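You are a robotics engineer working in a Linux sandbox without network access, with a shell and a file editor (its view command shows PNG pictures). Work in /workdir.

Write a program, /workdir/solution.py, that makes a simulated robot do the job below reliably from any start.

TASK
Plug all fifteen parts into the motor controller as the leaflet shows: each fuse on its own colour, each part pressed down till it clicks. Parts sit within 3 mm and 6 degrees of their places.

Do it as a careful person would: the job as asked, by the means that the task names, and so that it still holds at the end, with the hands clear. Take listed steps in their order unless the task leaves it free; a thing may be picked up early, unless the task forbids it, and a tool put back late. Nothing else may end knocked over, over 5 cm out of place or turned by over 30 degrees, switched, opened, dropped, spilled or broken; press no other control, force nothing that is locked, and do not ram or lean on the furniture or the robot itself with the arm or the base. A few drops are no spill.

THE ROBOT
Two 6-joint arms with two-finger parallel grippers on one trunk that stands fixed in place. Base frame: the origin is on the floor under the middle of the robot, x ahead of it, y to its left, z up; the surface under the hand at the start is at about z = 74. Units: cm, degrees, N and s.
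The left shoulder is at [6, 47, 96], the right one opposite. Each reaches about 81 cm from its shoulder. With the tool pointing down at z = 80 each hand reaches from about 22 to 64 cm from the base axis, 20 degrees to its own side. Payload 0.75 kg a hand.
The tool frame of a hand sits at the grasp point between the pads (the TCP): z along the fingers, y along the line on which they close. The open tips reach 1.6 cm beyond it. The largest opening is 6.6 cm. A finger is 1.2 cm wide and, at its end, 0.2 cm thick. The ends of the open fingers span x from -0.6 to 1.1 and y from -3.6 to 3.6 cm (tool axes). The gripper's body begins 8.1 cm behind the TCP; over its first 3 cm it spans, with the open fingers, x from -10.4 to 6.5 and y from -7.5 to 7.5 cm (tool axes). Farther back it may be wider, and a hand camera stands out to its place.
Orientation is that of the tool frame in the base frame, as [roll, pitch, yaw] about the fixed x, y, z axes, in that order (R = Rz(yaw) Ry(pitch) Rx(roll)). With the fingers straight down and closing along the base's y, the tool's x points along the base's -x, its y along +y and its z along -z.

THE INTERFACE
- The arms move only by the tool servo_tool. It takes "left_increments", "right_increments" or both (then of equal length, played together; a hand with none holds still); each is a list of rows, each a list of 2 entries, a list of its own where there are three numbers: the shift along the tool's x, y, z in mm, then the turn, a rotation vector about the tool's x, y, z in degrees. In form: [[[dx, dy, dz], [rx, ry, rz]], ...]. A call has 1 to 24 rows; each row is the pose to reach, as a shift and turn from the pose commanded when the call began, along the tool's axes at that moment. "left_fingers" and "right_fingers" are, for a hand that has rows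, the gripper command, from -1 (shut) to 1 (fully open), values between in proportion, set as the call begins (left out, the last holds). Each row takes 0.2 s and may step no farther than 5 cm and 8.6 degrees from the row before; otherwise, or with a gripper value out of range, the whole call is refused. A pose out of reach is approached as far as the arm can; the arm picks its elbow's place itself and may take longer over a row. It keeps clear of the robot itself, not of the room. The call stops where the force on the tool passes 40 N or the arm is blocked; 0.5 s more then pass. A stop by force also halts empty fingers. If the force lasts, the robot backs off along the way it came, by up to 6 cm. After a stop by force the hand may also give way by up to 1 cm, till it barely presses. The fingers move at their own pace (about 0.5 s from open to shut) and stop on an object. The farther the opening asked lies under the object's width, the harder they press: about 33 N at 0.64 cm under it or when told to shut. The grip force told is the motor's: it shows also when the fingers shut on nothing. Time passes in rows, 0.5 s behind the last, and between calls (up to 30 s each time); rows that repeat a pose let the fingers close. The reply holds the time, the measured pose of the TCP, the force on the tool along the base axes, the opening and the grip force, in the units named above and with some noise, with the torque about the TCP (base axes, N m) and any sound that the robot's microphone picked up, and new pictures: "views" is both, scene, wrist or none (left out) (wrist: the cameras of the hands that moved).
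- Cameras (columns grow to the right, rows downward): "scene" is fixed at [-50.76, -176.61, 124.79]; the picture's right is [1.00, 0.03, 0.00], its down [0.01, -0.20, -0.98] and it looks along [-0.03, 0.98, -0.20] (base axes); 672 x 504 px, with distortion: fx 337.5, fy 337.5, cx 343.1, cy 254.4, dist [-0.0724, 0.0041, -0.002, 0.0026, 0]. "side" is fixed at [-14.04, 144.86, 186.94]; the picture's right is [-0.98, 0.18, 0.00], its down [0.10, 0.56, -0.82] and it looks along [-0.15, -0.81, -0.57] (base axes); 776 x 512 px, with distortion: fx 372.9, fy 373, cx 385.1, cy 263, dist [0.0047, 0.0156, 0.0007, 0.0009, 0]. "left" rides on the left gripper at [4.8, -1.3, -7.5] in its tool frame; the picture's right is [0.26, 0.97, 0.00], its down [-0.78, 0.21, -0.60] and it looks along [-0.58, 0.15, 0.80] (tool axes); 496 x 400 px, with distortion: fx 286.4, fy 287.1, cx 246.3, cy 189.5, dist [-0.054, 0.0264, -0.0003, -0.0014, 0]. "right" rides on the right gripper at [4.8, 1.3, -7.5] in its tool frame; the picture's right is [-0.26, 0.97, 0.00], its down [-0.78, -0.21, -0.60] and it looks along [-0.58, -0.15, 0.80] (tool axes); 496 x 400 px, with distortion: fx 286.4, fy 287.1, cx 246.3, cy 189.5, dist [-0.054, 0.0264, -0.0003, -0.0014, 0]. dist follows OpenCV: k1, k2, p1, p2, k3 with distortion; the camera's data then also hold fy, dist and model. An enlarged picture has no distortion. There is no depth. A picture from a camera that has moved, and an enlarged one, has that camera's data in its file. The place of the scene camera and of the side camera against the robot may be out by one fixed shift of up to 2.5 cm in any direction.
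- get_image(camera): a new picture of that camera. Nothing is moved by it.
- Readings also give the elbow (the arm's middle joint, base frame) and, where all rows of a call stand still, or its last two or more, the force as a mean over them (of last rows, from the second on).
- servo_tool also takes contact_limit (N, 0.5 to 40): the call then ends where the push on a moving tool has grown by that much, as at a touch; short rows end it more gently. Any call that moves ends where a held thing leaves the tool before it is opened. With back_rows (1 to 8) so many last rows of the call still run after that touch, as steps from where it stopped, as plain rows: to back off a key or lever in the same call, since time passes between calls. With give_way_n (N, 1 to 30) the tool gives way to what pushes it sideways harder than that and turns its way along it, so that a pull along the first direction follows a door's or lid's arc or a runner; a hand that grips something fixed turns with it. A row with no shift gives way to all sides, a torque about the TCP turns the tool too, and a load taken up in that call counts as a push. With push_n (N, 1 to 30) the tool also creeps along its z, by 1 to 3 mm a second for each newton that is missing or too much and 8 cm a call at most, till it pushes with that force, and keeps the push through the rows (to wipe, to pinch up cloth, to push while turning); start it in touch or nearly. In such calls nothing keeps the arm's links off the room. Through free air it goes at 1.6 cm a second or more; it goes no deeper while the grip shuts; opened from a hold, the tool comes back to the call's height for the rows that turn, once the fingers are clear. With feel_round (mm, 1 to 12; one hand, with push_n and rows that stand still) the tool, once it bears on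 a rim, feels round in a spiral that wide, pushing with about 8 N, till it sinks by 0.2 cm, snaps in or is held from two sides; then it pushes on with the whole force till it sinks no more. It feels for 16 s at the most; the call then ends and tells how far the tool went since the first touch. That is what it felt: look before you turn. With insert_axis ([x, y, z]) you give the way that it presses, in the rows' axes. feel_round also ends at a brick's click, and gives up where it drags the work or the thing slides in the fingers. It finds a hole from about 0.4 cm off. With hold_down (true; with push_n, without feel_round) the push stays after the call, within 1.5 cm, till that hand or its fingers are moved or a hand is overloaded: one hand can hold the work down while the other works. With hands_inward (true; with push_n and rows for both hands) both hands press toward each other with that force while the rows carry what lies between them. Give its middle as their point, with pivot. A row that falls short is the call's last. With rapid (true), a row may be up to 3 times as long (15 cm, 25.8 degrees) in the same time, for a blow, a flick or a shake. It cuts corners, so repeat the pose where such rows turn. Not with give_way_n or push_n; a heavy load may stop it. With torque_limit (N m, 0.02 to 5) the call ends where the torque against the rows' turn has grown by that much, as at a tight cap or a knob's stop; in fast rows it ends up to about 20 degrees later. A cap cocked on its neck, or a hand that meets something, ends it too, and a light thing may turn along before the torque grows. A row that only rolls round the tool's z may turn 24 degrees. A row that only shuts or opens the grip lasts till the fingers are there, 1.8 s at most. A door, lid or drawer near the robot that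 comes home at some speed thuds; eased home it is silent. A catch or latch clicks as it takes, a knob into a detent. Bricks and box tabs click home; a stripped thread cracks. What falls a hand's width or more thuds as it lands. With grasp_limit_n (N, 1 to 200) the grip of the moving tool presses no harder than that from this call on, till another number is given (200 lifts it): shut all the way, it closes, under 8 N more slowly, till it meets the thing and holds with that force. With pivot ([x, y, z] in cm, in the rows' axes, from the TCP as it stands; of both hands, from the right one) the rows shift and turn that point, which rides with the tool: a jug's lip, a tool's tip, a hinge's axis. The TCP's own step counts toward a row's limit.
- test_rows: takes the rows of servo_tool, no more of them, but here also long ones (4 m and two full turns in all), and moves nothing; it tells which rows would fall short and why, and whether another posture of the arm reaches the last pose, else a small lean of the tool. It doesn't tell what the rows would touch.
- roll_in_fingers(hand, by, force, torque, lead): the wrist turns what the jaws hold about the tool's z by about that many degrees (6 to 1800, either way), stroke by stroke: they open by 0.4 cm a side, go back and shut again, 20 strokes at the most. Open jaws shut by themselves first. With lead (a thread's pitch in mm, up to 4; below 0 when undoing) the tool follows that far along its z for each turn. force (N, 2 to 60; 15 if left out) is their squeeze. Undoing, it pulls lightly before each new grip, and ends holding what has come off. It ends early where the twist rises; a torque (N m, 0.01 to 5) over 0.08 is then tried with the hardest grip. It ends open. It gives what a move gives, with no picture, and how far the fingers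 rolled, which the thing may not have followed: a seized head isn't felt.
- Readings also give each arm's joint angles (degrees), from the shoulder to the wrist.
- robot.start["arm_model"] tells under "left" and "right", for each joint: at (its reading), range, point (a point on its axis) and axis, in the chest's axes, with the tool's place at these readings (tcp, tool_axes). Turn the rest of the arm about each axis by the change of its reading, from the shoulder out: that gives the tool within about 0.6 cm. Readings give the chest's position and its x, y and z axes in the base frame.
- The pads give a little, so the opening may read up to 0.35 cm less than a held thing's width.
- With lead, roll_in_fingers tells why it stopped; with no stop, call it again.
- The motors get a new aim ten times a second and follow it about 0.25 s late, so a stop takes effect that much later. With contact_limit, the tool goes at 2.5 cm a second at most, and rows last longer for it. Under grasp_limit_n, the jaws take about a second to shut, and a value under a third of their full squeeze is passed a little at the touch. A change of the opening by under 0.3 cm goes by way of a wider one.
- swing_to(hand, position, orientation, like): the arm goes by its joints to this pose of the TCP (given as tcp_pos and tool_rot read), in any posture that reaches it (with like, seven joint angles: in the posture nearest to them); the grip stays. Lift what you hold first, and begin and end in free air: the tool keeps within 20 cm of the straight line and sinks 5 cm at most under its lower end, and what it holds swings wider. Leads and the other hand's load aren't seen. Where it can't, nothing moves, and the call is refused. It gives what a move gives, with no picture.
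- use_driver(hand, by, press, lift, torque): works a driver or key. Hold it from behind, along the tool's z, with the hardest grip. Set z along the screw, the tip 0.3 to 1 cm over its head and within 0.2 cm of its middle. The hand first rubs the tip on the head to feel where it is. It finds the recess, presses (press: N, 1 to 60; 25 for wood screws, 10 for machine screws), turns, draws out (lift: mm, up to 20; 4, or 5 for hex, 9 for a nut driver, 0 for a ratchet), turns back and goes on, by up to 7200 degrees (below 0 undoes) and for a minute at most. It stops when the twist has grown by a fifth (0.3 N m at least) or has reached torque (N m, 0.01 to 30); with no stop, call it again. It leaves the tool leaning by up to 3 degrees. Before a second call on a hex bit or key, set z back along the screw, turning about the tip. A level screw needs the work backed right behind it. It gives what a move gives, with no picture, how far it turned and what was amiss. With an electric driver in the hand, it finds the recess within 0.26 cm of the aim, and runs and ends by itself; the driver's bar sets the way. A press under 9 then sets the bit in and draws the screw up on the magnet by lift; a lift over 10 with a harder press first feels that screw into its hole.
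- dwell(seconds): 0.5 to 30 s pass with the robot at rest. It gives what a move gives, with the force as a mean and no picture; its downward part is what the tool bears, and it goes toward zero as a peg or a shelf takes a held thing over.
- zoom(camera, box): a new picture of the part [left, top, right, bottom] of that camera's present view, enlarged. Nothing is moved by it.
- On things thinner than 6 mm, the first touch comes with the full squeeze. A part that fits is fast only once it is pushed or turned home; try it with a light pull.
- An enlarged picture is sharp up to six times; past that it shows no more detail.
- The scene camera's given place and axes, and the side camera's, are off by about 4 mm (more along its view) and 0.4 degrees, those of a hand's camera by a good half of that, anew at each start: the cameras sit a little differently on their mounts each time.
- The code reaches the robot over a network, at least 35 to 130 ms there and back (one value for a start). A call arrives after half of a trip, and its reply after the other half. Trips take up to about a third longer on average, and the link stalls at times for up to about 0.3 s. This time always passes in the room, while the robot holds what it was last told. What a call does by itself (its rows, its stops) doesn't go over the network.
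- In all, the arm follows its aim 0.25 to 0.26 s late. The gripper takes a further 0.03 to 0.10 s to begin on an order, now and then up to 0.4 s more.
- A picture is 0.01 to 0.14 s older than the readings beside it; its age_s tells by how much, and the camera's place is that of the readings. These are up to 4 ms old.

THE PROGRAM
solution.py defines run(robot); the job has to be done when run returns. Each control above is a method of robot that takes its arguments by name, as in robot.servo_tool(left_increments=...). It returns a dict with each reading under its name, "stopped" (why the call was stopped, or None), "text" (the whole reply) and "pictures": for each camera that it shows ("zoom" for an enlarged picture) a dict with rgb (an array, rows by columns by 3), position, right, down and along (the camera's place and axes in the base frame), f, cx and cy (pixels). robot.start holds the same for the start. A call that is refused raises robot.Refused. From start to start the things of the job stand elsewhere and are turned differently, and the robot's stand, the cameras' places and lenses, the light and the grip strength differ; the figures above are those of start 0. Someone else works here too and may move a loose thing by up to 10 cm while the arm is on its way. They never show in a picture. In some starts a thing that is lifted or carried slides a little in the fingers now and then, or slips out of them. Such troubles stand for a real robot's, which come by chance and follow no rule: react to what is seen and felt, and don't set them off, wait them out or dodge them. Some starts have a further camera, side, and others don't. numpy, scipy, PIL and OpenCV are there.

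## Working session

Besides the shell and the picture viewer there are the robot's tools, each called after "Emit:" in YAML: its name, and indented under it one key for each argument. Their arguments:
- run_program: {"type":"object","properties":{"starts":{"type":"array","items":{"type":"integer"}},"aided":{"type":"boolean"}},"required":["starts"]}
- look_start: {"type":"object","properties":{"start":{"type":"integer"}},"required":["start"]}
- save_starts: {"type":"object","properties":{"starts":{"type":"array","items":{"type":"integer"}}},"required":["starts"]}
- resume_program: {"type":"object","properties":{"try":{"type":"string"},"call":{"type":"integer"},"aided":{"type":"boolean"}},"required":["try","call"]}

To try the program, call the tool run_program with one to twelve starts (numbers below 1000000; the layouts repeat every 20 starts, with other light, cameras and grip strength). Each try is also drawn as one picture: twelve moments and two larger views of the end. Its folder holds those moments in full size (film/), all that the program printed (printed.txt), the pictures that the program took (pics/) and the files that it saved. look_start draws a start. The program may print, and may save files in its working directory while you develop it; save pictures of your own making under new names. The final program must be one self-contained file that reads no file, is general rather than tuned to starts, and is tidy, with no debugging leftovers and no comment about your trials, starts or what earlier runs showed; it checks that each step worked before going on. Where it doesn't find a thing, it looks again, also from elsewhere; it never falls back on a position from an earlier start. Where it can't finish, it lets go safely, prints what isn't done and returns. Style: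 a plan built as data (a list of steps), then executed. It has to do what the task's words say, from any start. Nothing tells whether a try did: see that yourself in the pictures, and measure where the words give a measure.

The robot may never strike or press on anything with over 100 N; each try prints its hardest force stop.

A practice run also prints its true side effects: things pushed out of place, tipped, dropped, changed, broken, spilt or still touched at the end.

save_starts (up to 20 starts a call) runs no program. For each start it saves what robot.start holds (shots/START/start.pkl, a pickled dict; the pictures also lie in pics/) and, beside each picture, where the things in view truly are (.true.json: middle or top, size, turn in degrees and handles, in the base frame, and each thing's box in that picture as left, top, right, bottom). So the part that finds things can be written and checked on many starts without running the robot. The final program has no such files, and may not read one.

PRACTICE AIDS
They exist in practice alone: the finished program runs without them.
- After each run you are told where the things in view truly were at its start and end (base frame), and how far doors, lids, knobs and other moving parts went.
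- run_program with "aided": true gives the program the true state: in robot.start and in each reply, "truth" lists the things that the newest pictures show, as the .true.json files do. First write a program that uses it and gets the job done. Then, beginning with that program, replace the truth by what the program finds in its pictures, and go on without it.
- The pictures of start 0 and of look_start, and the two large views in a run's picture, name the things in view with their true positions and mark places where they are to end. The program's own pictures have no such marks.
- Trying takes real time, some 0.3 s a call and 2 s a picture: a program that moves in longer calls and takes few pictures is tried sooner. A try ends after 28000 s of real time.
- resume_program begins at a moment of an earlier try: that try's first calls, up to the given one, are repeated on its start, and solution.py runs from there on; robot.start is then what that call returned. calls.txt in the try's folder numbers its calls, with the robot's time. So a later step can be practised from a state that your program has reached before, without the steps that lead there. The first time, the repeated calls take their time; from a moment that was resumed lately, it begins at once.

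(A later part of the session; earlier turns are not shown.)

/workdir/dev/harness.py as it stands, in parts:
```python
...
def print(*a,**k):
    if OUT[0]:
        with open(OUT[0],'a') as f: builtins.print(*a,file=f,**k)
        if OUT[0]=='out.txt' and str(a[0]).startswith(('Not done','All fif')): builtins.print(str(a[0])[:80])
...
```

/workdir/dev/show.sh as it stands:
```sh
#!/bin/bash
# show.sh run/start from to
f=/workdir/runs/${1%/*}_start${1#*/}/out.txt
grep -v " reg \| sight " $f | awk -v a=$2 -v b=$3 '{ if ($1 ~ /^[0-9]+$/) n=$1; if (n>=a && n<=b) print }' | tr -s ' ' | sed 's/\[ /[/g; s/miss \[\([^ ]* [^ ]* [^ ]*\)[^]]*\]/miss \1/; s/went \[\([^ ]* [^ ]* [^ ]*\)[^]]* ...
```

```bash
cd /workdir && cat src/e_world.py src/f_grasps.py
```

```text
# ---------------------------------------------------------------------------
# What is known of the bench
# ---------------------------------------------------------------------------

BOARD_ABOVE_FLOOR = 76.4
SEATED_WITHIN, UPRIGHT_WITHIN = 0.25, 5
SEARCH_AREA = -7, 0, 54, 72
ON_SURFACE = spread((0.4, 0.4, 0.02), (0.3, 0.3, 6))
FALLEN = spread(0.4, 12)
IN_FOAM = spread((0.4, 0.4, 0.02), (0.3, 0.3, 0.4))


@dataclass(eq=False)
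class Part:
    """A part that has been seen. It has no pose while it is held, and a socket and a seat once it sticks in."""
    kind: Kind
    pose: np.ndarray
    strayed: bool = False
    socket: Socket = None
    seat: np.ndarray = None
    clicked: bool = False
    settlings: int = 0

    def sits(self):
        """Whether the part looks home. A lean that stays after setting it upright is more likely an error of sight."""
        way = difference(self.seat, self.pose)
        return length(way[:3]) < SEATED_WITHIN and length(way[3:]) < (UPRIGHT_WITHIN + min(self.settlings, 3)) * DEG

    def middle(self):
        return apply(self.pose, self.kind.middle)


@dataclass
class Sighting:
    """A part's pose as fitted to pictures: how well its edges match, and how ill its colours."""
    pose: np.ndarray
    edges: float = 0.0
    misfit: float = UNLIKE

    @property
    def merit(self):
        return self.edges - self.misfit / UNLIKE


def rectangles(view, mask, z, size):
    """Poses of the level patches in a mask that may be rectangles of a size, the likeliest first."""
    mask = cv2.morphologyEx(mask.astype(np.uint8), cv2.MORPH_OPEN, np.ones((3, 3)))
    mask = cv2.morphologyEx(mask, cv2.MORPH_CLOSE, np.ones((5, 5)))
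    found = []
    for outline in cv2.findContours(mask, cv2.RETR_EXTERNAL, cv2.CHAIN_APPROX_SIMPLE)[0]:
        middle, sides, angle = cv2.minAreaRect(view.on_level(outline[:, 0], z)[:, :2].astype(np.float32))
        for sides, yaw in ((sides, angle), (sides[::-1], angle + 90)):
            misfit = np.abs(np.divide(sides, size) - 1).max()
            if misfit < 0.3:
                found.append((misfit, shift(*middle) @ turn("z", (yaw + 90) % 180 - 90)))
    return [frame for _, frame in sorted(found, key=lambda entry: entry[0])]


def hues(view):
    """The shares of red, green and blue at each pixel."""
    rgb = view.smooth + 8
    return np.moveaxis(rgb / rgb.sum(-1, keepdims=True), -1, 0)


def find_mount(hand, view):
    """Correct the camera's place on the hand by the outline of the fingers."""
    scene = hand.fingers() + [(BACKDROP, view.camera)]
    fit = align([(view, scene)], [0, 1], view.camera, spread(0.15, 0.1), (24, 14, 5), 4)
    if fit.score > 0.4:
        view.camera = inverse(fit.motion) @ view.camera
        hand.mount = inverse(hand.tool()) @ view.camera


def find_board(view, z, moving, fixed, freedom):
    """The board's pose at about a height, or None. Some items move with the board, and some are fixed."""
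    red, green, blue = hues(view)
    trials = [(0.55, None)]
    for frame in rectangles(view, green > np.maximum(red, blue) + 0.06, z, BOARD_SIZE)[:2]:
        for yaw in (0, 180):
            board = frame @ shift(z=z) @ turn("z", yaw)
            scene = [(shape, board @ place) for shape, place in moving] + fixed
            fit = align([(view, scene)], range(len(moving)), board, freedom, (24, 12, 6, 3), 3)
            trials.append((fit.score, fit.motion @ board))
    return max(trials, key=lambda trial: trial[0])[1]


def first_calibration(hand, view):
    """Set up a hand's calibration from a view that was taken in the robot's frame. Tells whether the board shows."""
    board = find_board(view, BOARD_ABOVE_FLOOR, [(BOARD, np.eye(4)), (TRAY, np.eye(4))], hand.fingers(), spread(2, 4))
    if board is not None:
        seen = inverse(board) @ hand.tool()
        hand.calibration = Calibration(hand.chain, shift(*board[:2, 3], BOARD_ABOVE_FLOOR) @ turn("z", heading(board)))
        hand.calibration.update(hand.angles(), seen, spread(0.7, 0.9))
    return board is not None


def attitudes(kind):
    """Rotations about 22 degrees apart that cover all the ways in which a part can lie."""
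    ups = []
    for up in unit(np.array([np.subtract(corner, 2) for corner in np.ndindex(5, 5, 5) if corner != (2, 2, 2)])):
        if all(apply(turn("z", twin), up) @ other < 0.98 for other in ups for twin in kind.twins):
            ups.append(up)
    tips = [pose(Rotation.align_vectors([UP], [up])[0].as_matrix()) for up in ups]
    return [turn("z", yaw) @ tip for tip in tips for yaw in np.arange(0, 360, 22.5)]


def unspun(kind, found, before):
    """A knob's turn about its own axis does not show, so it is taken to be as before."""
    return found @ turn("z", -heading(inverse(before) @ found)) if kind is KNOB else found


class ColourMatch:
    """How much better than the known scene each of a part's colours explains each pixel of a view."""

    def __init__(self, bench, kind, view):
        self.bench, self.kind, self.view = bench, kind, view
        items = bench.items()
        drawing = Drawing(view, items + view.foreground)
        seen, misfit = tones(view.smooth), drawing.misfit()
        strange = np.where(np.isnan(misfit), np.minimum(unlikeness(seen, tones(drawing.lit(GREY))), 5), misfit)
        in_sight = drawing.face < drawing.offsets[len(items)]
        colours = {colour for _, paint in kind.faces if paint for colour in paint}
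        self.gains = {colour: np.float32(strange - unlikeness(seen, tones(drawing.lit(colour)))) * in_sight
                      for colour in colours}

    def spots(self):
        """The places of the patches that have the part's own colour, the clearest first."""
        view = self.view
        evidence = np.maximum(np.maximum(*(self.gains[colour] for colour in self.kind.paint)) - 2, 0)
        evidence = cv2.morphologyEx(evidence, cv2.MORPH_OPEN, np.ones((3, 3)))
        size = 0.5 * self.kind.radius * view.f / length(view.on_level(view.centre, 0) - view.camera[:3, 3])
        evidence = cv2.GaussianBlur(evidence, (0, 0), size) - 2 * cv2.GaussianBlur(evidence, (0, 0), 3 * size)
        rows, columns = np.nonzero((evidence == cv2.dilate(evidence, np.ones((9, 9)))) & (evidence > 0.05))
        pixels = np.c_[columns, rows][np.argsort(-evidence[rows, columns])]
        spots = view.on_level(pixels, self.bench.surface(view.on_level(pixels, 0))[:, None] + 0.5)
        return spots[view.inside(pixels, 3) & within(spots, SEARCH_AREA)]

    def slide(self, guess):
        """Shift a pose along the level to where its colours fit best. Gives the gain and the pose."""
        view, middle = self.view, apply(guess, self.kind.middle)
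        faces = Drawing(view, [(self.kind.shape, guess)]).face
        left, top, width, height = cv2.boundingRect((faces >= 0).astype(np.uint8))
        if not width:
            return 0.0, guess
        faces = faces[top:top + height, left:left + width]
        lightness = self.kind.shape.lightness(guess)
        colours = [paint and paint[round(light)] for (_, paint), light in zip(self.kind.faces, lightness)] + [None]
        total = sum(cv2.matchTemplate(gain, np.float32([each == colour for each in colours])[faces], cv2.TM_CCORR)
                    for colour, gain in self.gains.items())
        _, best, _, corner = cv2.minMaxLoc(total)
        return best, shift(*(view.on_level(view.project(middle) + corner - [left, top], middle[2]) - middle)) @ guess


def slide_in_space(matches, guess):
    """Shift a pose to where its colours fit best in all the views of some matches. Gives the gain and the pose."""
    total, stiffness, pull = 1.0, np.zeros((3, 3)), np.zeros(3)
    for match in matches:
        gain, slid = match.slide(guess)
        ray = unit(apply(slid, match.kind.middle) - match.view.camera[:3, 3])
        across = max(gain, 0) * (np.eye(3) - np.outer(ray, ray))
        total, stiffness, pull = total + max(gain, 0), stiffness + across, pull + across @ (slid - guess)[:3, 3]
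    return total, shift(*np.linalg.solve(stiffness + 0.003 * total * np.eye(3), pull)) @ guess


class Bench:
    """The kit and its parts. The board can slide on the tray, so the hands go by one of them at a time."""

    def __init__(self, hands):
        self.hands, self.parts, self.last_places = hands, [], {}
        self.tray = np.eye(4)
        self.landmark, self.calibrations = None, {}

    def go_by(self, landmark):
        """Take the board or the tray as the frame of all poses. Each hand has a calibration for either."""
        self.landmark = landmark
        for hand in self.hands:
            hand.calibration = self.calibrations.setdefault((hand, landmark), deepcopy(hand.calibration))

    def go_by_nearest(self, point):
        self.go_by(TRAY if np.any(np.abs(point[:2]) > [15, 14]) else BOARD)

    def follow_board(self, view):
        """Find the board afresh. If it has been moved, the frame of all poses goes along."""
        plugged = [(part.kind.shape, part.pose) for part in self.standing() if part.socket]
        board = find_board(view, 0, [(BOARD, np.eye(4))] + plugged, [(TRAY, self.tray)] + self.fingers(),
                           spread((2, 2, 0.2), (0.4, 0.4, 4)))
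        if board is None or (length(board[:2, 3]) < 0.6 and abs(heading(board)) < 2):
            return
        change = inverse(shift(*board[:2, 3]) @ turn("z", heading(board)))
        self.tray = change @ self.tray
        for part in self.standing():
            if not part.socket:
                part.pose = change @ part.pose
        for calibration in self.calibrations.values():
            calibration.reframe(change)
            calibration.loosen(0.3)

    def missing(self):
        """The kinds of the parts whose places are not known, the largest first."""
        kinds = [socket.kind for socket in SOCKETS.values()]
        for part in self.parts:
            kinds.remove(part.kind)
        return sorted(kinds, key=lambda kind: -kind.radius)

    def add_stray(self, kind, found):
        """Note a part that had to be sought. It may turn out to stick in a socket."""
        found = unspun(kind, found, np.eye(4))
        part = Part(kind, found, strayed=True)
        for socket in SOCKETS.values():
            if socket.kind is kind and not self.part_in(socket):
                seats = [socket.seat @ turn("z", twin) for twin in kind.twins]
                seat = min(seats, key=lambda each: length(difference(found, each)))
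                way = difference(found, seat)
                if length(way[:2]) < 0.3 and way[2] < kind.depth - 0.3 and length(way[3:]) < 15 * DEG:
                    part.socket, part.seat = socket, seat
        self.parts.append(part)

    def forget(self, part):
        """Have a part sought anew, unless it has clicked."""
        if not part.clicked:
            self.last_places[part.kind] = part.middle() * [1, 1, 0]
            self.parts.remove(part)

    def part_in(self, socket):
        return next((part for part in self.parts if part.socket is socket), None)

    def standing(self, without=None):
        return [part for part in self.parts if part is not without and part.pose is not None]

    def items(self, without=None):
        return [(BOARD, np.eye(4)), (TRAY, self.tray)] + [(part.kind.shape, part.pose) for part in self.standing(without)]

    def fingers(self):
        return [item for hand in self.hands for item in hand.fingers()]

    def surface(self, points):
        """The height of the board, a pad, the mat or the table under points."""
        height = np.full(np.shape(points)[:-1], TABLE_Z)
        for area, z in [(MAT, MAT_Z)] + [(pad, PAD_Z) for pad in PADS]:
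            height[within(apply(inverse(self.tray), points), area)] = z
        height[within(points, (0, 0, *BOARD_SIZE))] = 0
        return height

    def resting(self, kind, spot, attitude):
        """The pose of a part that lies in some attitude with its middle over a spot."""
        z = self.surface(spot) - apply(attitude, kind.shape.points)[:, 2].min()
        return shift(*(spot - apply(attitude, kind.middle))[:2], z) @ attitude

    def is_possible(self, kind, place):
        """Whether a part that is not yet known can be at a place: not inside the board, nor where its like stands."""
        points, middle = apply(place, kind.shape.points), apply(place, kind.middle)
        is_sunk = np.any(within(points, (0, 0, *np.subtract(BOARD_SIZE, 0.4))) & (points[:, 2] < -0.5))
        return not is_sunk and all(length(part.middle() - middle) > 1.2 for part in self.standing() if part.kind is kind)

    def free_spot(self, part):
        """A level and free place near the middle of the board's front. A stray needs room to be turned over."""
        spots = [np.array([x, y, 0.0]) for x in range(-14 if part.strayed else -11, -23, -1) for y in range(-8, 9, 2)]
        for spot in sorted(spots, key=length):
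            is_level = np.ptp(self.surface(level(circle(*spot[:2], 5), 0))) == 0
            if is_level and all(length(other.middle() - spot) > 4.5 for other in self.standing(part)):
                return spot
        raise Trouble("there is no room beside the board")

    def gaps(self, points, without=None):
        """How far points are from the sockets, from the parts and from what lies under them."""
        gaps = points[:, 2] - self.surface(points)
        for shape, frame in [(socket.shape, np.eye(4)) for socket in SOCKETS.values()] + self.items(without)[2:]:
            local = apply(inverse(frame), points)
            gaps = np.minimum(gaps, np.maximum(shape.low - local, local - shape.high).max(1) - 0.1)
        return gaps

    def register(self, hand, view, reach=50):
        """Find from a view where the hand is, and teach its calibration. Tells whether the view fits."""
        angles = hand.angles()
        freedom = hand.calibration.predict(angles)
        tool = hand.tool()
        view.camera = tool @ hand.mount
        scene = self.items() + self.fingers() + [(each.part.kind.shape, each.held()) for each in self.hands if each.part]
        movers = [i for i, shape in enumerate((BOARD, TRAY)) if self.landmark in (None, shape)]
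        fit = align([(view, scene)], movers, tool, freedom, (reach, 12, 4))
        if fit.score > 0.45:
            hand.calibration.update(angles, inverse(fit.motion) @ tool, np.linalg.inv(fit.information))
            view.camera = hand.tool() @ hand.mount
        view.foreground = self.fingers()
        return fit.score > 0.45 or fit.points < 60

    def sight(self, kind, guess, views, freedom, without=None, axes=None, reaches=(10, 4)):
        """Fit a part's pose to views, from a guess."""
        middle = apply(guess, kind.middle)
        crops = [view.around(middle, kind.radius + 1) for view in views]
        others = self.items(without)
        scenes = [(crop, [(kind.shape, guess)] + others + crop.foreground) for crop in crops if crop]
        if not scenes:
            return Sighting(guess)
        fit = align(scenes, [0], pose(axes, middle), freedom, reaches, 3)
        found = unspun(kind, fit.motion @ guess, guess)
        drawings = [Drawing(crop, [(kind.shape, found)] + items[1:]) for crop, items in scenes]
        misfits = np.concatenate([drawing.misfit()[drawing.mask(0)] for drawing in drawings])
        misfits = misfits[~np.isnan(misfits)]
        return Sighting(found, fit.score, misfits.mean()) if len(misfits) > 25 else Sighting(guess)

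    def guesses(self, kind, spot, views, anyhow):
        """Poses, each with its freedom, in which a part may be at a spot that the first view shows."""
        crops = [view.around(spot, 2 * kind.radius) for view in views]
        matches = [ColourMatch(self, kind, crop.shrunk(min(90 / max(crop.width, crop.height), 1)))
                   for crop in crops if crop]
        if self.surface(spot) == PAD_Z:
            yield matches[0].slide(pose(self.tray[:3, :3], (*spot[:2], PAD_Z - kind.in_foam)))[1], IN_FOAM
        if anyhow:
            slid = [slide_in_space(matches, self.resting(kind, spot, attitude)) for attitude in attitudes(kind)]
            for _, guess in sorted(slid, key=lambda entry: -entry[0])[:12]:
                yield guess, FALLEN

    def find(self, kind, views, anyhow=False):
        """The best sighting of a part that is not yet known: as packed in the foam, or lying anyhow."""
        best = Sighting(None)
        for views in (views, views[::-1]):
            for spot in ColourMatch(self, kind, views[0]).spots()[:3]:
                for guess, freedom in self.guesses(kind, spot, views, anyhow):
                    sighting = self.sight(kind, guess, views, freedom)
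                    if sighting.merit > best.merit and self.is_possible(kind, sighting.pose):
                        best = sighting
                if best.merit > 0.4:
                    return best
        return best


# ---------------------------------------------------------------------------
# Grasps
# ---------------------------------------------------------------------------

TIP_Z, TIP_X = 1.6, (-0.11, 0.89)
FINGER_ROOM, ROOM_AT_SOCKET, TIP_GAP = 1.6, 0.9, 0.2
STEEPEST = 57
DETOUR = 8


@dataclass(frozen=True)
class Leeway:
    """How a part is approached: the fingers' spare opening, how much of the usual gaps they may give up,
    and how far below the part's top they may reach."""
    room: float = FINGER_ROOM
    slack: float = 0.0
    depth: float = np.inf


ROOMY, TIGHT, CRAMPED = Leeway(), Leeway(0.9, 0.1, 1.1), Leeway(0.7, 0.25, 0.6)


def hand_points(opening):
    """Points on the hand's outside, in the tool frame, and the gap that each has to keep."""
    fingers = [(x, side * (opening / 2 + y), TIP_Z - 6 * s) for s in np.linspace(0, 1, 13) for side in (1, -1)
               for x in np.linspace(TIP_X[0] - 2.1 * s, TIP_X[1] + 1.5 * s, 4) for y in (0.55 * s, 0.15 + 2.5 * s)]
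    camera = [(x, y, z) for x, z in ((2.9, -4.8), (5.8, -6.8)) for y in np.linspace(-3, 3, 7)]
    body = [(x, y, -8.1) for x in np.linspace(-10.4, 6.5, 12) for y in np.linspace(-7.5, 7.5, 13)]
    points = np.array(fingers + camera + body)
    return points, np.minimum(0.1 * (TIP_Z - points[:, 2]), 0.6) - 0.05


class Grasp:
    """A way for a hand to hold a part: at a band, across a direction, with the tool leaning from the part's top."""

    def __init__(self, hand, kind, band, yaw, tilt, leeway=ROOMY):
        self.hand, self.kind, self.band, self.yaw, self.tilt, self.leeway = hand, kind, band, yaw, tilt, leeway
        self.tool = shift(z=np.mean(band)) @ pointing(yaw, tilt) @ shift(-np.mean(TIP_X), 0, -1)

    @property
    def points(self):
        """The part's corners within the band."""
        points = self.kind.shape.points
        return points[np.abs(points[:, 2] - np.mean(self.band)) < np.ptp(self.band) / 2 + 0.01]

    @property
    def width(self):
        return np.ptp(self.points @ self.tool[:3, 1])

    def cost(self, place):
        """How awkward this grasp is with the part at a place; infinite if it is impossible."""
        tool = place @ self.tool
        lean = np.arccos(np.clip(-tool[2, 2], -1, 1)) / DEG
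        if lean > STEEPEST or abs(tool[2, 1]) > 0.6:
            return np.inf
        unusual = 2 * (self.yaw % (45 if self.kind is KNOB else 180) != 0) + 3 * self.kind.bands.index(self.band)
        crossing = 1.6 * abs(tool[1, 2]) + 1.4 * self.hand.sign * tool[1, 2]
        return (((lean - 25) / 18) ** 2 + 20 * tool[2, 1] ** 2 + 2 * (tool[2, 0] > 0) + unusual + crossing
                + max(self.hand.strain(tool), self.hand.strain(shift(z=3) @ tool)))

    def _ledges(self, attitude):
        """Points on what stands out beyond the band, in the tool's axes."""
        shape = self.kind.shape
        points = apply(inverse(attitude), np.linspace(shape.points, shape.points[shape.next], 5).reshape(-1, 3))
        return np.unique(np.round(points[np.abs(points[:, 1]) > self.width / 2 + 0.15] * [1, 0, 1], 1), axis=0)

    def fit(self, bench, places, plugging):
        """Slide the fingers to where they hold most of the part. Tells whether they hold enough of it."""
        is_flat = self.yaw % 90 == 0 and self.kind is not KNOB
        half = is_flat * np.ptp(self.points @ turn("z", self.yaw)[:3, 0]) / 2
        along, up = (grid.ravel() for grid in np.meshgrid(np.linspace(-1, 1, 21), np.linspace(*self.band, 7)))
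        attitude = pointing(self.yaw, self.tilt)
        contacts = apply(inverse(attitude) @ turn("z", self.yaw), np.c_[along * half, 0 * along, up])
        steps = np.arange(-1.5, 1.51, 0.05)
        slides = np.stack(np.meshgrid(steps, [0], steps), -1).reshape(-1, 3) + (inverse(attitude) @ self.tool)[:3, 3]
        x, _, z = np.moveaxis(contacts - slides[:, None], -1, 0)
        inset = np.minimum(0.55 - np.abs(x - np.mean(TIP_X)), np.minimum(z, TIP_Z - z))
        overlap = np.clip(0.5 + inset / 0.3, 0, 1) @ (1 - 0.3 * along ** 2) / len(along)
        x, _, z = np.moveaxis(self._ledges(attitude) - slides[:, None], -1, 0)
        overlap[np.any((z < TIP_Z + 0.2) & (np.abs(x - np.mean(TIP_X)) < 0.65 + 0.3 * (TIP_Z - z)), 1)] = 0
        floors = [(place, bench.surface(apply(place, self.kind.middle)) + TIP_GAP) for place in places]
        floors.append((places[0], apply(places[0], self.kind.shape.points)[:, 2].max() - self.leeway.depth))
        if plugging:
            floors.append((np.eye(4), max(self.kind.floor, self.band[0] * (self.yaw % 180 == 90))))
        for frame, floor in floors:
            for corner in TIP_X:
                overlap[apply(frame @ attitude, slides + [corner, 0, TIP_Z])[:, 2] < floor - 0.02] = 0
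        self.tool = attitude @ shift(*slides[np.argmax(overlap)])
        return overlap.max() > 0.1 and (self.band == self.kind.bands[0] or not plugging)

    def clear(self, bench, part, place, leeway):
        points, needs = hand_points(self.width + leeway.room)
        return np.all(bench.gaps(apply(place @ self.tool, points), part) > needs - leeway.slack)

    def works(self, bench, part, start, goal, plugging):
        return (self.fit(bench, [start] if plugging else [start, goal], plugging)
                and self.clear(bench, part, start, self.leeway)
                and self.clear(bench, part, goal, Leeway(ROOM_AT_SOCKET if plugging else FINGER_ROOM)))


class Hold(Grasp):
    """The grasp that a hand has on its part now."""

    def __init__(self, hand):
        super().__init__(hand, hand.part.kind, hand.band, 0, 0)
        self.tool = inverse(hand.in_hand)

    def is_square(self):
        """Whether the fingers lie on the part as they should for plugging it in."""
        nearest = max(abs(self.tool[:3, 1] @ turn("z", hold)[:3, 1]) for hold in self.kind.holds)
        lowest = min(apply(self.tool, [corner, 0, TIP_Z])[2] for corner in TIP_X)
        return nearest > np.cos(9 * DEG) and lowest > self.kind.floor - 0.6 and self.band == self.kind.bands[0]

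    def works(self, bench, part, start, goal, plugging):
        return (self.clear(bench, part, goal, Leeway(ROOM_AT_SOCKET if plugging else FINGER_ROOM, slack=0.4))
                and (self.is_square() or not plugging))


@dataclass
class Move:
    """A grasp, and the place to which it takes a part."""
    cost: float = np.inf
    grasp: Grasp = None
    place: np.ndarray = None
    plugging: bool = False


def cheapest(moves):
    return min(moves, key=lambda move: move.cost, default=Move())


def grasps_at(hands, kind, place, leeway=ROOMY):
    """The grasps that are possible with the part at a place, each with its cost."""
    ways = [(hold + flip, tilt) for hold in kind.holds for flip in (0, 180) for tilt in range(-175, 181, 5)]
    ways = [way for way in ways if (place @ pointing(*way))[2, 2] < -np.cos(STEEPEST * DEG)]
    grasps = [Grasp(hand, kind, band, *way, leeway) for way in ways for hand in hands for band in kind.bands]
    costs = [grasp.cost(place) for grasp in grasps]
    return [(cost, grasp) for cost, grasp in zip(costs, grasps) if cost < np.inf]


def best_move(bench, part, start, options, goal, plugging):
    """Of the grasps at a start, the best that also works at a goal."""
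    moves = [Move(cost + grasp.cost(goal), copy(grasp), goal, plugging) for cost, grasp in options]
    for move in sorted(moves, key=lambda move: move.cost):
        if move.cost < np.inf and move.grasp.works(bench, part, start, goal, plugging):
            return move
    return Move()


def plugging_move(bench, part, start, options, socket):
    """A part goes in the way round that it was packed, unless that is no longer known."""
    twins = (0, 180) if part.strayed and 180 in part.kind.twins else (0,)
    return cheapest(best_move(bench, part, start, options, socket.seat @ turn("z", twin), True) for twin in twins)


def parking_move(bench, part, options, socket):
    """The best way to put a part down for the grasp that plugs it in; failing that, a way by two such stops."""
    kind, spot = part.kind, bench.free_spot(part)
    as_it_lies = (pose(part.pose[:3, :3]),) if part.strayed and part.pose is not None else ()
    places = [bench.resting(kind, spot, turn("z", yaw) @ attitude)
              for attitude in kind.rests + as_it_lies for yaw in range(0, 360, 30)]
    stops = [(place, grasps_at(bench.hands, kind, place)) for place in places]
    costs = [plugging_move(bench, part, *stop, socket).cost for stop in stops]

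    def to_last_stops(start, grasps):
        for place, onward in zip(places, costs):
            if onward < np.inf:
                move = best_move(bench, part, start, grasps, place, False)
                yield Move(move.cost + DETOUR * (2 - place[2, 2]) + onward, move.grasp, place)

    best = cheapest(to_last_stops(part.pose, options))
    if not best.grasp:
        moves = [best_move(bench, part, part.pose, options, place, False) for place in places]
        for move, stop in sorted(zip(moves, stops), key=lambda entry: entry[0].cost):
            if move.grasp and any(onward.grasp for onward in to_last_stops(*stop)):
                return Move(move.cost + 5 * DETOUR, move.grasp, move.place)
    return best


def next_move(bench, part, options, socket, may_plug=True):
    """How to take a part, and where to: its socket, or a spot from which it can get there better."""
    move = plugging_move(bench, part, part.pose, options, socket) if may_plug else Move()
    if move.cost > DETOUR:
        move = cheapest([move, parking_move(bench, part, options, socket)])
    return move
```

```bash
cd /workdir && dev/show.sh 043/41 126 192 170; echo; dev/show.sh 043/60 190 210 170
```

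```text
126 released [1.3 0.7 0.1 -0.8 -0.9 -0.4]
126 == PROCESSOR t 174 l 0 30 [-11. 0.] -> seat [0. 0. 0.] c1
127 move r [-11.85 -26.08 9.99] miss 0.14 -0.08 -0.01 F [9.5, 5.1, -3.2] op 6.46 0.1
128 move l [-11.16 0.14 3.42] miss 0.01 0.04 -0.03 F [-0.3, -1.9, 3.3] op 6.59 0.0
130 move l [-11.21 0.05 1.66] miss -0.04 -0.06 -0.12 F [-1.1, -1.3, 4.2] op 6.59 0.1
132 move l [-11.27 0.13 0.93] miss -0.05 0.03 -0.05 F [0.2, -1.5, 4.2] op 6.59 0.1
133 press l 1.5 {'opening': 0, 'grasp_limit_n': 4} went -0.01 0.13 -0.07 F [-0.8, 0.3, 0.8] op 4.86 6.3
134 press l 1.5 {'opening': 0, 'grasp_limit_n': 200} went -0.02 -0.01 -0. F [0.1, 1.1, 0.1] op 4.8 19.6
135 move l [-11.15 0.04 1.88] miss 0.14 -0.2 0.52 F [3.1, -6.9, -8.6] op 4.8 20.1 held [-10.75 -0.08 -0.35 -1.41 -1.31 -1.53]
136 move l [-5.21 8.46 4.51] miss 0.15 0.2 0.01 F [0.9, -1.7, 4.9] op 4.8 20.2 held [-4.85 8.41 2.27 0.22 -0.12 0.16]
137 move r [-9.36 -5.79 9.37] miss 0.07 0.03 0.58 F [-8.0, -6.2, 0.4] op 6.46 0.1
140 > seen mm [0.1 2. 12. ] rot [1.6 0.7 -0.2] slip [-0.7 0.4 0.8 -0.7 0.9 0.8]
141 move l [-5.61 8.35 3.59] miss 0.01 0.01 -0.09 F [10.9, -13.8, -7.4] op 4.8 20.3 held [-5.12 8.3 1.31 0.05 0.27 0.04]
143 > seen mm [-1.6 0. 5. ] rot [0.3 0.1 0.7] slip [0.2 -0.1 -0.4 -0.5 -0.3 -0.4]
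144 move l [-5.57 8.33 3.08] miss -0.07 0.02 0.08 F [-3.8, 2.1, 6.3] op 4.8 19.6 held [-5.12 8.27 0.84 0.55 -0.07 -0.23]
145 slide l [0. 0. 0.] went -0. -0.01 -0.01 F [-3.9, 2.8, 7.0] op 4.8 20.0
147 > seen mm [-0.6 0.7 -0.7] rot [0.5 -2. -0.6] slip [-0.5 0.1 0.3 0.2 -1.9 0.3]
148 slide l [0.02 -0.16 0. ] went 0.02 -0.06 -0.07 F [-10.6, 12.5, 5.3] op 4.8 19.6
150 > seen mm [-0.3 0.4 -1.2] rot [0.6 -1.8 -1.1] slip [-0.1 0. 0.1 0.3 -0.2 0.2]
150 entered True mm [-0.3 0.4 -1.2] rot [0.6 -1.8 -1.1]
151 press l 10 went -0.02 0.01 -0.01 F [-0.8, 1.1, 3.2] op 4.8 19.9 held [-5.03 8.27 0.73 0.59 -1.56 -0.99]
153 > seen mm [-0.3 0.4 -1.4] rot [0.5 -1.6 -1. ] slip [0. -0. -0. 0.1 0. 0. ]
154 press l 17 went 0.01 -0.02 -0.18 F [-0.1, 1.7, 5.4] op 4.77 19.3 held [-5. 8.23 0.54 0.42 -1.56 -0.86]
156 > seen mm [-0.4 0.4 -2.2] rot [2.8 -1.5 -1.5] slip [-0.6 0.5 -1.3 -1.9 0. 1.7]
157 press l 21 went -0.04 -0.03 -0.33 F [5.4, -6.6, 8.1] op 4.7 17.6 held [-5.06 8.23 0.31 3.04 -1.25 -1.49]
159 > seen mm [-0.5 0.7 -3.1] rot [5.6 -2.2 -1.5] slip [-1.6 0.8 -1.5 -2.2 -0.9 1.2]
160 move l [-5.48 8.3 2.56] miss -0.02 -0.06 0.08 F [12.2, -13.2, -2.0] op 4.7 17.5 held [-5.02 8.23 0.63 0.47 0.02 -0.45]
161 press l 25 went -0.09 -0.08 -0.39 F [0.1, 0.6, 8.9] op 4.54 20.4 held [-5.12 8.15 0.24 0.78 0.19 -0.73]
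163 > seen mm [-0.6 0.8 -3.2] rot [8.1 -1.4 -1.4] slip [-2.3 1.7 -2.3 -5.9 -1.6 4.2]
164 move l [-5.52 8.43 2.41] miss -0. 0.04 0.23 F [6.9, -8.5, 3.2] op 4.54 20.9 held [-5. 8.35 0.77 0.62 -0.22 -0.46]
165 press l 28 went -0.02 -0.01 -0. F [0.2, -0.8, 16.6] op 4.54 20.8 held [-5.02 8.35 0.77 1.31 -0.37 -1.26]
167 > seen mm [-0.9 1.3 -0.8] rot [1.7 -0.3 -0.9] slip [-0.1 0.1 0.1 -0.4 0. 0. ]
168 press l 31 went -0.01 0. -0.02 F [1.1, -2.8, 16.0] op 4.54 20.7 held [-5.02 8.37 0.76 2.08 -0.22 -1.24]
170 > seen mm [-1. 1.2 -1. ] rot [2.3 -0.3 -1.1] slip [-0. 0. -0. -0.3 -0.1 -0.1]
170 home False SILENT 31
171 press l 0 went -0. -0.02 -0.02 F [0.9, -0.9, -4.6] op 4.54 20.6 held [-5.02 8.33 0.74 2.39 -0.24 -1.12]
172 move l [-5.3 8.12 3.6 ] miss 0.24 -0.24 0.71 F [1.7, -1.6, -7.8] op 4.54 20.6 held [-4.76 8.07 1.96 1.85 -0.79 -1.27]
173 move l [-5.75 8.36 2.94] miss -0.16 0.02 -0.12 F [11.3, -11.5, -8.0] op 4.54 20.5 held [-5.24 8.28 1.29 0.27 0.29 0.02]
175 > seen mm [-2.7 -0.4 4.7] rot [0.6 0.3 0.4] slip [0. -0. -0.1 -0.4 -0. -0.2]
While trying to plug a processor into PROCESSOR: the processor has turned in the fingers
176 press r -2 {'opening': 7.46} went 0.08 0.06 0.13 F [-4.0, -1.9, -2.7] op 6.46 0.1
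177 move r [-9.01 -10.79 12.18] miss 0.05 -0.06 -0.06 F [12.9, 9.7, -4.9] op 6.46 0.0
178 move l [-5.58 8.09 4.39] miss 0.15 -0.32 0.74 F [1.8, -2.4, -8.2] op 4.54 20.6 held [-5.05 7.98 2.76 -0.32 -0.25 0.14]
179 move l [-5.59 13.16 10.57] miss -0.03 0.08 -0.05 F [11.6, -11.2, -4.4] op 4.54 20.9 held [-5.06 13.05 8.94 -0.32 -0.43 0.08]
182 move l [-11.99 26. 9.78] miss 0.01 -0. -0.22 F [10.3, -4.5, -3.3] op 4.54 20.4 held [-11.55 25.95 8.11 15.45 0.47 -46.75]
183 move r [-16.79 -12.63 20.4 ] miss 0.01 0.09 -0.21 F [5.4, 7.0, -0.7] op 6.46 0.1
184 board [-0.01 -0.13 0.01 0.2 0.46 -0.36]
185 move r [-11.9 -26.04 9.98] miss 0.09 -0.04 -0.02 F [0.6, 0.3, 4.9] op 6.46 0.1
186 move l [-11.42 0.32 0.68] miss -0.01 0.01 0. F [-2.5, 2.3, 5.6] op 4.53 20.9 held [-10.86 0.32 -0.94 13.81 -2.77 -31.29]
187 press l 1 went 0.05 0. -0.01 F [1.9, -1.8, -0.7] op 4.53 20.5 held [-10.8 0.32 -0.95 13.9 -2.94 -31.38]
188 press l 1 {'grasp_limit_n': 1} went -0.01 -0.03 0.05 F [2.0, -3.1, -0.4] op 4.61 2.3 held [-10.81 0.28 -0.9 13.82 -2.82 -31.45]
189 press l 1 {'opening': 6.210000000000001} went 0.02 0.05 0.01 F [-4.2, 5.3, -0.8] op 6.21 0.1
190 move l [-11.36 0.25 3.22] miss 0.01 -0.09 -0.02 F [1.6, -1.7, -8.1] op 6.21 0.0
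190 LAID DOWN
191 move l [-11.95 25.93 9.82] miss 0.05 -0.07 -0.18 F [4.5, -2.7, -3.8] op 6.21 0.0
192 move r [-23.22 -5.56 18.61] miss -0.16 -0.02 0.49 F [-8.5, -14.2, -2.4] op 6.46 0.1

191 > seen mm [0.3 -0.2 -2.2] rot [0.3 0.7 0.3] slip [0. 0. -0. 0.1 -0.1 0.1]
 # 192 servo_tool t 257.6 | heard: snap
192 press l 17 went -0. 0.07 -0.49 F [0.6, -1.1, 4.3] op 4.47 32.9 held [-5. 0.85 0.15 0.68 0.83 0.27]
193 press l 17 went -0.01 -0.01 -0.05 F [4.3, -6.8, 8.9] op 4.47 32.7 held [-5.02 0.85 0.1 0.78 0.92 0.34]
195 > seen mm [-0.3 0.1 -7.6] rot [0.9 0.6 0.2] slip [-0. 0. -0.1 -0.1 -0.3 0.1]
195 home True 17
196 press l 1 went -0. -0. 0.01 F [-9.7, 14.4, 0.4] op 4.47 33.1 held [-5.01 0.83 0.11 0.92 0.64 0.25]
 # 197 servo_tool t 263.5 | stopped in row 1 (left hand): the held thing left the tool; the commanded pose is now the measured one
While trying to plug a display into DISPLAY: stopped in row 1 (left hand): the held thing left the tool; the commanded pose is now the measured one
198 press r -2 {'opening': 7.47} went 0.01 -0. 0.01 F [2.2, 3.2, -3.4] op 6.47 0.0
199 move r [-9.58 -17.77 11.67] miss -0.01 -0.2 0.08 F [11.6, 7.2, -5.6] op 6.47 0.1
200 press l 1 went 0.06 -0.01 0.18 F [13.0, -20.3, -5.3] op 4.2 3.5 held [-4.96 0.81 0.46 0.98 0.52 0.32]
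201 press l 1 {'grasp_limit_n': 1} went 0.01 -0.01 0.01 F [8.4, -13.3, -8.0] op 4.17 2.9 held [-4.94 0.8 0.47 0.9 0.43 0.26]
202 press l 1 {'opening': 5.07} went 0.09 -0.11 0.26 F [-0.9, 2.5, -5.9] op 5.08 0.2
203 move l [-4.64 0.25 7.67] miss 0.22 -0.36 1.48 F [1.2, -1.6, -7.0] op 5.08 0.1
204 move l [-4.36 4.92 11.98] miss 0.26 -0.34 1.3 F [13.2, -17.8, -3.2] op 5.08 0.1
207 move r [-12.12 -26.02 10. ] miss -0.12 -0.02 0. F [9.2, 4.0, -4.6] op 6.47 0.1
208 move l [-16.59 12.74 20.36] miss 0.02 -0. -0.01 F [10.5, -11.5, -1.3] op 6.58 0.0
209 board [0.06 -0.11 0.06 -0.48 -0.34 -0.53]
210 move l [-17.57 5.12 19.68] miss -0.15 0.07 -0.16 F [-11.7, 16.1, -3.7] op 6.58 0.1
```

```bash
cd /workdir && dev/show.sh 043/41 224 243 170; echo; dev/show.sh 043/49 147 166 170; echo; grep -c "" /dev/null; for r in runs/04[123]_start*; do awk -v r=$r '/== PROCESSOR.*seat/{p=1} /== DISPLAY/{p=0} p&&/grasp_limit_n.: 200/{g=$NF} p&&/ home /{h=h" "$3"/"$NF} p&&/released/{l=$0} END{gsub(/ +/," ",l); print r, "grip",g,h,l}' $r/out.txt; done
```

```text
225 > seen mm [0.3 -0.7 -1.3] rot [0.3 -0.6 0. ] slip [0. 0. -0.1 -0.1 -0.1 -0.1]
226 press l 17 went -0.01 0.02 -0.3 F [2.5, -4.0, 6.8] op 4.78 20.3 held [-5.04 8.15 0.43 0.61 -0.33 0.19]
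228 > seen mm [-0.2 -0.4 -3. ] rot [1.8 -1.3 -1.1] slip [-0.6 0.2 -1.1 -0.6 -1. 1.6]
229 press l 21 went -0.09 -0.06 -0.41 F [-2.9, 3.7, 8.0] op 4.69 18.3 held [-5.13 8.12 0.14 1.91 -1.02 -1. ]
231 > seen mm [-0.1 -0.1 -4.5] rot [4.8 -6.6 -1.1] slip [-2.3 0.9 -2.2 -2.6 -5.6 1.2]
232 move l [-5.5 8.22 2.08] miss -0.06 -0.04 -0.16 F [-9.8, 9.2, 10.8] op 4.69 18.2 held [-5.08 8.18 0.25 0.64 -0.02 -0.52]
 # 233 servo_tool t 356.9 | heard: snap
233 press l 25 went -0. 0.03 -0.05 F [6.0, -7.0, 14.6] op 4.69 17.9 held [-5.09 8.21 0.2 0.79 0.2 -0.38]
234 press l 21 went -0.01 -0.02 0. F [6.7, -8.9, 9.9] op 4.69 17.7 held [-5.1 8.2 0.2 0.96 0.2 -0.44]
236 > seen mm [-0.4 -0.4 -6.2] rot [1.4 -0.3 -0.1] slip [0. 0.1 -0.1 -0.5 -0.4 -0.1]
236 home True 21
237 press l 1 went 0. -0.02 -0.01 F [-0.9, 1.0, 0.7] op 4.69 18.2 held [-5.05 8.17 0.24 1.32 -0.16 -0.16]
238 press l 1 {'grasp_limit_n': 1} went -0. -0.01 0.01 F [-0.8, 1.7, -1.5] op 4.77 2.5 held [-5.05 8.16 0.25 1.34 -0.17 -0.17]
239 press l 1 {'opening': 5.67} went -0.06 -0.12 0.03 F [-0.1, -0.3, -1.5] op 5.66 0.0
240 move l [-5.56 7.99 4.43] miss -0.03 -0.08 -0.17 F [3.1, -3.0, -8.8] op 5.66 0.1
242 released [0.3 0.2 1.2 3.2 -1.1 0.9]
242 == DISPLAY t 367 l 0 40 [8. 25.] -> seat [0. 0. 0.] c3
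243 move r [-11.98 -25.94 10.09] miss 0.01 0.05 0.09 F [10.5, 5.5, -3.7] op 6.46 0.1

148 > seen mm [-0.5 0.6 -1.4] rot [0.3 -0.5 -0.7] slip [-0. 0. 0.1 0. 0. -0. ]
149 press l 17 went -0.02 -0.07 -0.2 F [1.9, -1.2, 5.9] op 4.77 21.6 held [-5.02 8.21 0.52 0.29 -0.25 -0.72]
151 > seen mm [-0.6 0.3 -2.1] rot [3. -0.2 -1.5] slip [-0.6 0.6 -1.4 -1.9 -0. 2.1]
152 press l 21 went 0.01 -0.03 -0.3 F [1.9, -1.6, 6.8] op 4.71 19.6 held [-5.02 8.24 0.35 3.21 -0.06 -1.53]
154 > seen mm [-0.5 0.4 -3.3] rot [5.9 0.2 -1.7] slip [-1. 0.7 -1.3 -2.2 0.4 1.5]
155 move l [-5.39 8.22 2.52] miss -0. -0.13 0.06 F [8.5, -10.0, 0.4] op 4.71 19.0 held [-5.01 8.15 0.59 0.62 -0.04 -0.21]
 # 156 servo_tool t 209.4 | heard: snap
156 press l 25 went 0.01 -0.01 -0.35 F [-3.6, 4.9, 11.8] op 4.71 19.0 held [-5.01 8.16 0.24 1.26 0.09 -0.64]
157 press l 21 went -0. -0.01 -0.02 F [-5.4, 5.5, 10.0] op 4.71 19.5 held [-5.01 8.16 0.21 1.56 0.22 -0.72]
159 > seen mm [-0.3 -0.4 -6.2] rot [1.7 0.2 -0.5] slip [0.1 0.1 -0.2 -0.3 -0. -0.2]
159 home True 21
160 press l 1 went -0.01 -0. 0.01 F [-2.3, 5.1, -1.7] op 4.71 19.2 held [-5.06 8.19 0.25 1.83 0.25 -0.71]
161 press l 1 {'grasp_limit_n': 1} went -0. -0. 0.01 F [-3.9, 4.5, -1.3] op 4.78 3.2 held [-5.06 8.19 0.26 1.87 0.31 -0.69]
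162 press l 1 {'opening': 5.680000000000001} went -0.11 -0.16 0.04 F [-3.2, 3.9, -0.5] op 5.68 0.1
163 move l [-5.44 7.96 4.7 ] miss 0.08 -0.09 -0.02 F [1.1, 0.6, -8.1] op 5.68 0.0
165 released [0.1 0.2 1.4 3.2 -0.1 0.5]
165 == DISPLAY t 220 l 0 35 [8. 25.] -> seat [0. 0. 0.] c2
166 move r [-11.73 -25.85 9.97] miss 0.27 0.15 -0.03 F [10.9, 5.5, -2.1] op 6.47 0.0

0
runs/041_start41 grip 20.6  False/31 True/21 722 released [ 0.1 -0. 1.6 1.8 -0.7 -0.2]
runs/041_start43 grip 24.7  True/21 663 released [ 0.3 0.1 0.5 0.5 -1.4 -0.1]
runs/041_start49 grip 22.0  True/21 766 released [ 0.1 0.2 0.8 2. -1.1 0.7]
runs/041_start55 grip 32.5  False/31 True/21 732 released [ 0.3 0. 0.4 1. -0.9 0.6]
runs/041_start56 grip 31.3  True/21 684 released [ 0.1 0. 0.6 0.8 -0.4 0.4]
runs/041_start57 grip 23.9  True/21 710 released [ 0.1 0.1 1.7 1.4 -0.5 -0.2]
runs/041_start58 grip 31.2  True/21 697 released [ 0.1 0.1 1.8 1.9 -0.6 -0.1]
runs/041_start59 grip 26.5  True/21 710 released [ 0.2 0. 1.2 0.8 -1. 0.2]
runs/041_start60 grip 31.2  True/21 687 released [ 0.2 0.1 1. 0.5 -0.9 0.2]
runs/041_start61 grip 30.3  False/31 True/17 705 released [ 0.3 0. 0.3 0.4 -1.1 0.2]
runs/041_start62 grip 31.8  True/21 661 released [ 0.2 0.1 1. 1. -1.2 0.5]
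runs/041_start63 grip 27.5  True/21 683 released [0.1 0.1 0.6 0.7 0.7 0.7]
runs/042_start41 grip 19.7  
runs/042_start49 grip 21.2  True/21 166 released [ 0.1 0.2 1.2 2.9 -0.3 0.5]
runs/042_start55 grip 30.9  
runs/042_start57 grip 23.8  
runs/042_start61 grip 29.2  True/21 167 released [ 0.2 -0.1 0.6 0.1 -0.1 -0.2]
runs/043_start41 grip 20.7  False/31 True/21 242 released [ 0.3 0.2 1.2 3.2 -1.1 0.9]
runs/043_start43 grip 26.1  True/21 168 released [ 0.2 0.1 0.6 1.1 -1. 0.6]
runs/043_start49 grip 21.4  True/21 165 released [ 0.1 0.2 1.4 3.2 -0.1 0.5]
runs/043_start55 grip 30.5  True/21 165 released [ 0.2 0.2 0.3 0.6 -0.5 0.2]
runs/043_start57 grip 23.1  True/21 166 released [0. 0.1 0.6 0.8 0.1 0.5]
runs/043_start60 grip 33.3  True/21 167 released [ 0.1 0.1 0.6 1.2 -0.7 0.6]
```

```bash
cd /workdir && cp -r src /tmp/src_043 && cat src/[a-z]_*.py > /tmp/final.py && python3 - <<'E'
import re,ast,collections
s=open('/tmp/final.py').read()
for i,l in enumerate(s.split('\n'),1):
    if len(l)>120: print(i,len(l),l.strip())
t=ast.parse(s)
words=collections.Counter(re.findall(r'[A-Za-z_]\w*',re.sub(r'""".*?"""|#[^\n]*','',s,flags=re.S)))
names=set()
for n in ast.walk(t):
    if isinstance(n,(ast.FunctionDef,ast.ClassDef)): names.add(n.name)
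    if isinstance(n,ast.Name) and isinstance(n.ctx,ast.Store): names.add(n.id)
    if isinstance(n,ast.Attribute) and isinstance(n.ctx,ast.Store): names.add(n.attr)
    if isinstance(n,ast.arg): names.add(n.arg)
print('once:',[n for n in names if words[n]<2])
# attributes stored and never loaded
st={n.attr for n in ast.walk(t) if isinstance(n,ast.Attribute) and isinstance(n.ctx,ast.Store)}
ld={n.attr for n in ast.walk(t) if isinstance(n,ast.Attribute) and isinstance(n.ctx,ast.Load)}
print('attr never read',st-ld)
for f in ast.walk(t):
    if isinstance(f,ast.FunctionDef):
        loads={n.id for n in ast.walk(f) if isinstance(n,ast.Name) and isinstance(n.ctx,ast.Load)}
        stores={n.id for n in ast.walk(f) if isinstance(n,ast.Name) and isinstance(n.ctx,ast.Store)}|{a.arg for a in f.args.args}
        u=stores-loads-{'_','self'}
        if u: print(f.name,u)
print([m.start() for m in re.finditer(r'\n\n\n\n',s)], re.findall(r'[^\n]\n\n?# -{20}-*\n# [A-Z]',s))
E
python3 -m pyflakes /tmp/final.py 2>&1 | head; python3 -m pycodestyle --max-line-length=120 /tmp/final.py 2>&1 | head -3; grep -n "#" /tmp/final.py | grep -v -- "-----"
```

```text
288 128 block(0, 0, 1.4, 1.4, 0, SOCKET_Z, (BOARD_GREEN[1], WHITE[1])) + prism(circle(0, 0, 0.6, 12), SOCKET_Z, 1.9, WHITE),
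319 121 + [face for corner in rectangle(0, 0, 15.2, 23.2) for face in patch(circle(*corner, 0.54, 8), 0.08, WHITE)]
725 123 bend = np.arccos(np.clip((wrist @ wrist - self.upper ** 2 - self.fore ** 2) / (2 * self.upper * self.fore), -1, 1))
1186 122 return [(BOARD, np.eye(4)), (TRAY, self.tray)] + [(part.kind.shape, part.pose) for part in self.standing(without)]
1208 121 return not is_sunk and all(length(part.middle() - middle) > 1.2 for part in self.standing() if part.kind is kind)
1233 121 scene = self.items() + self.fingers() + [(each.part.kind.shape, each.held()) for each in self.hands if each.part]
1646 121 """Find with both cameras how the part sits in the hand. Gives how far its foot was from where it was thought."""
1719 124 goals = [watcher.viewpoint(apply(place, UP / 2), 25 + back, -watcher.sign * 68, 28 - back / 2) for back in range(9)]
1976 123 + [Step(f"plug a {socket.kind.name} into {name}", Worker.plug_in, (name,), 10) for name, socket in SOCKETS.items()]
once: ['run']
attr never read set()
works {'start'}
[29378] ['n\n\n# ---------------------------------------------------------------------------\n# P', ')\n# ---------------------------------------------------------------------------\n# V']
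python3.13: No module named pyflakes
python3.13: No module named pycodestyle
10:# Poses (4 x 4 matrices, cm)
91:# Shapes: lists of flat, convex faces. A face's paint is a pair of colours:
92:# how it looks when it faces sideways, and how when it faces up.
157:# What the kit and the fingers look like.
158:# The board's frame: origin in the middle of its face, x toward the motor sockets, z up.
159:# A part's frame: origin at its foot, axes as the board's once it is plugged in.
307:# The board as the leaflet draws it: each socket's name, what goes there, and its place.
346:# Vision: draw the model as a camera would see it, and fit its edges to the picture
629:# The arms
637:# How the soft joints trail their aims. A joint's lever is how far the tool rises per radian.
957:# What is known of the bench
1284:# Grasps
1471:# Skills
1515:    # Moving about
1536:    # Looking
1670:    # Handling
1962:# The plan
```

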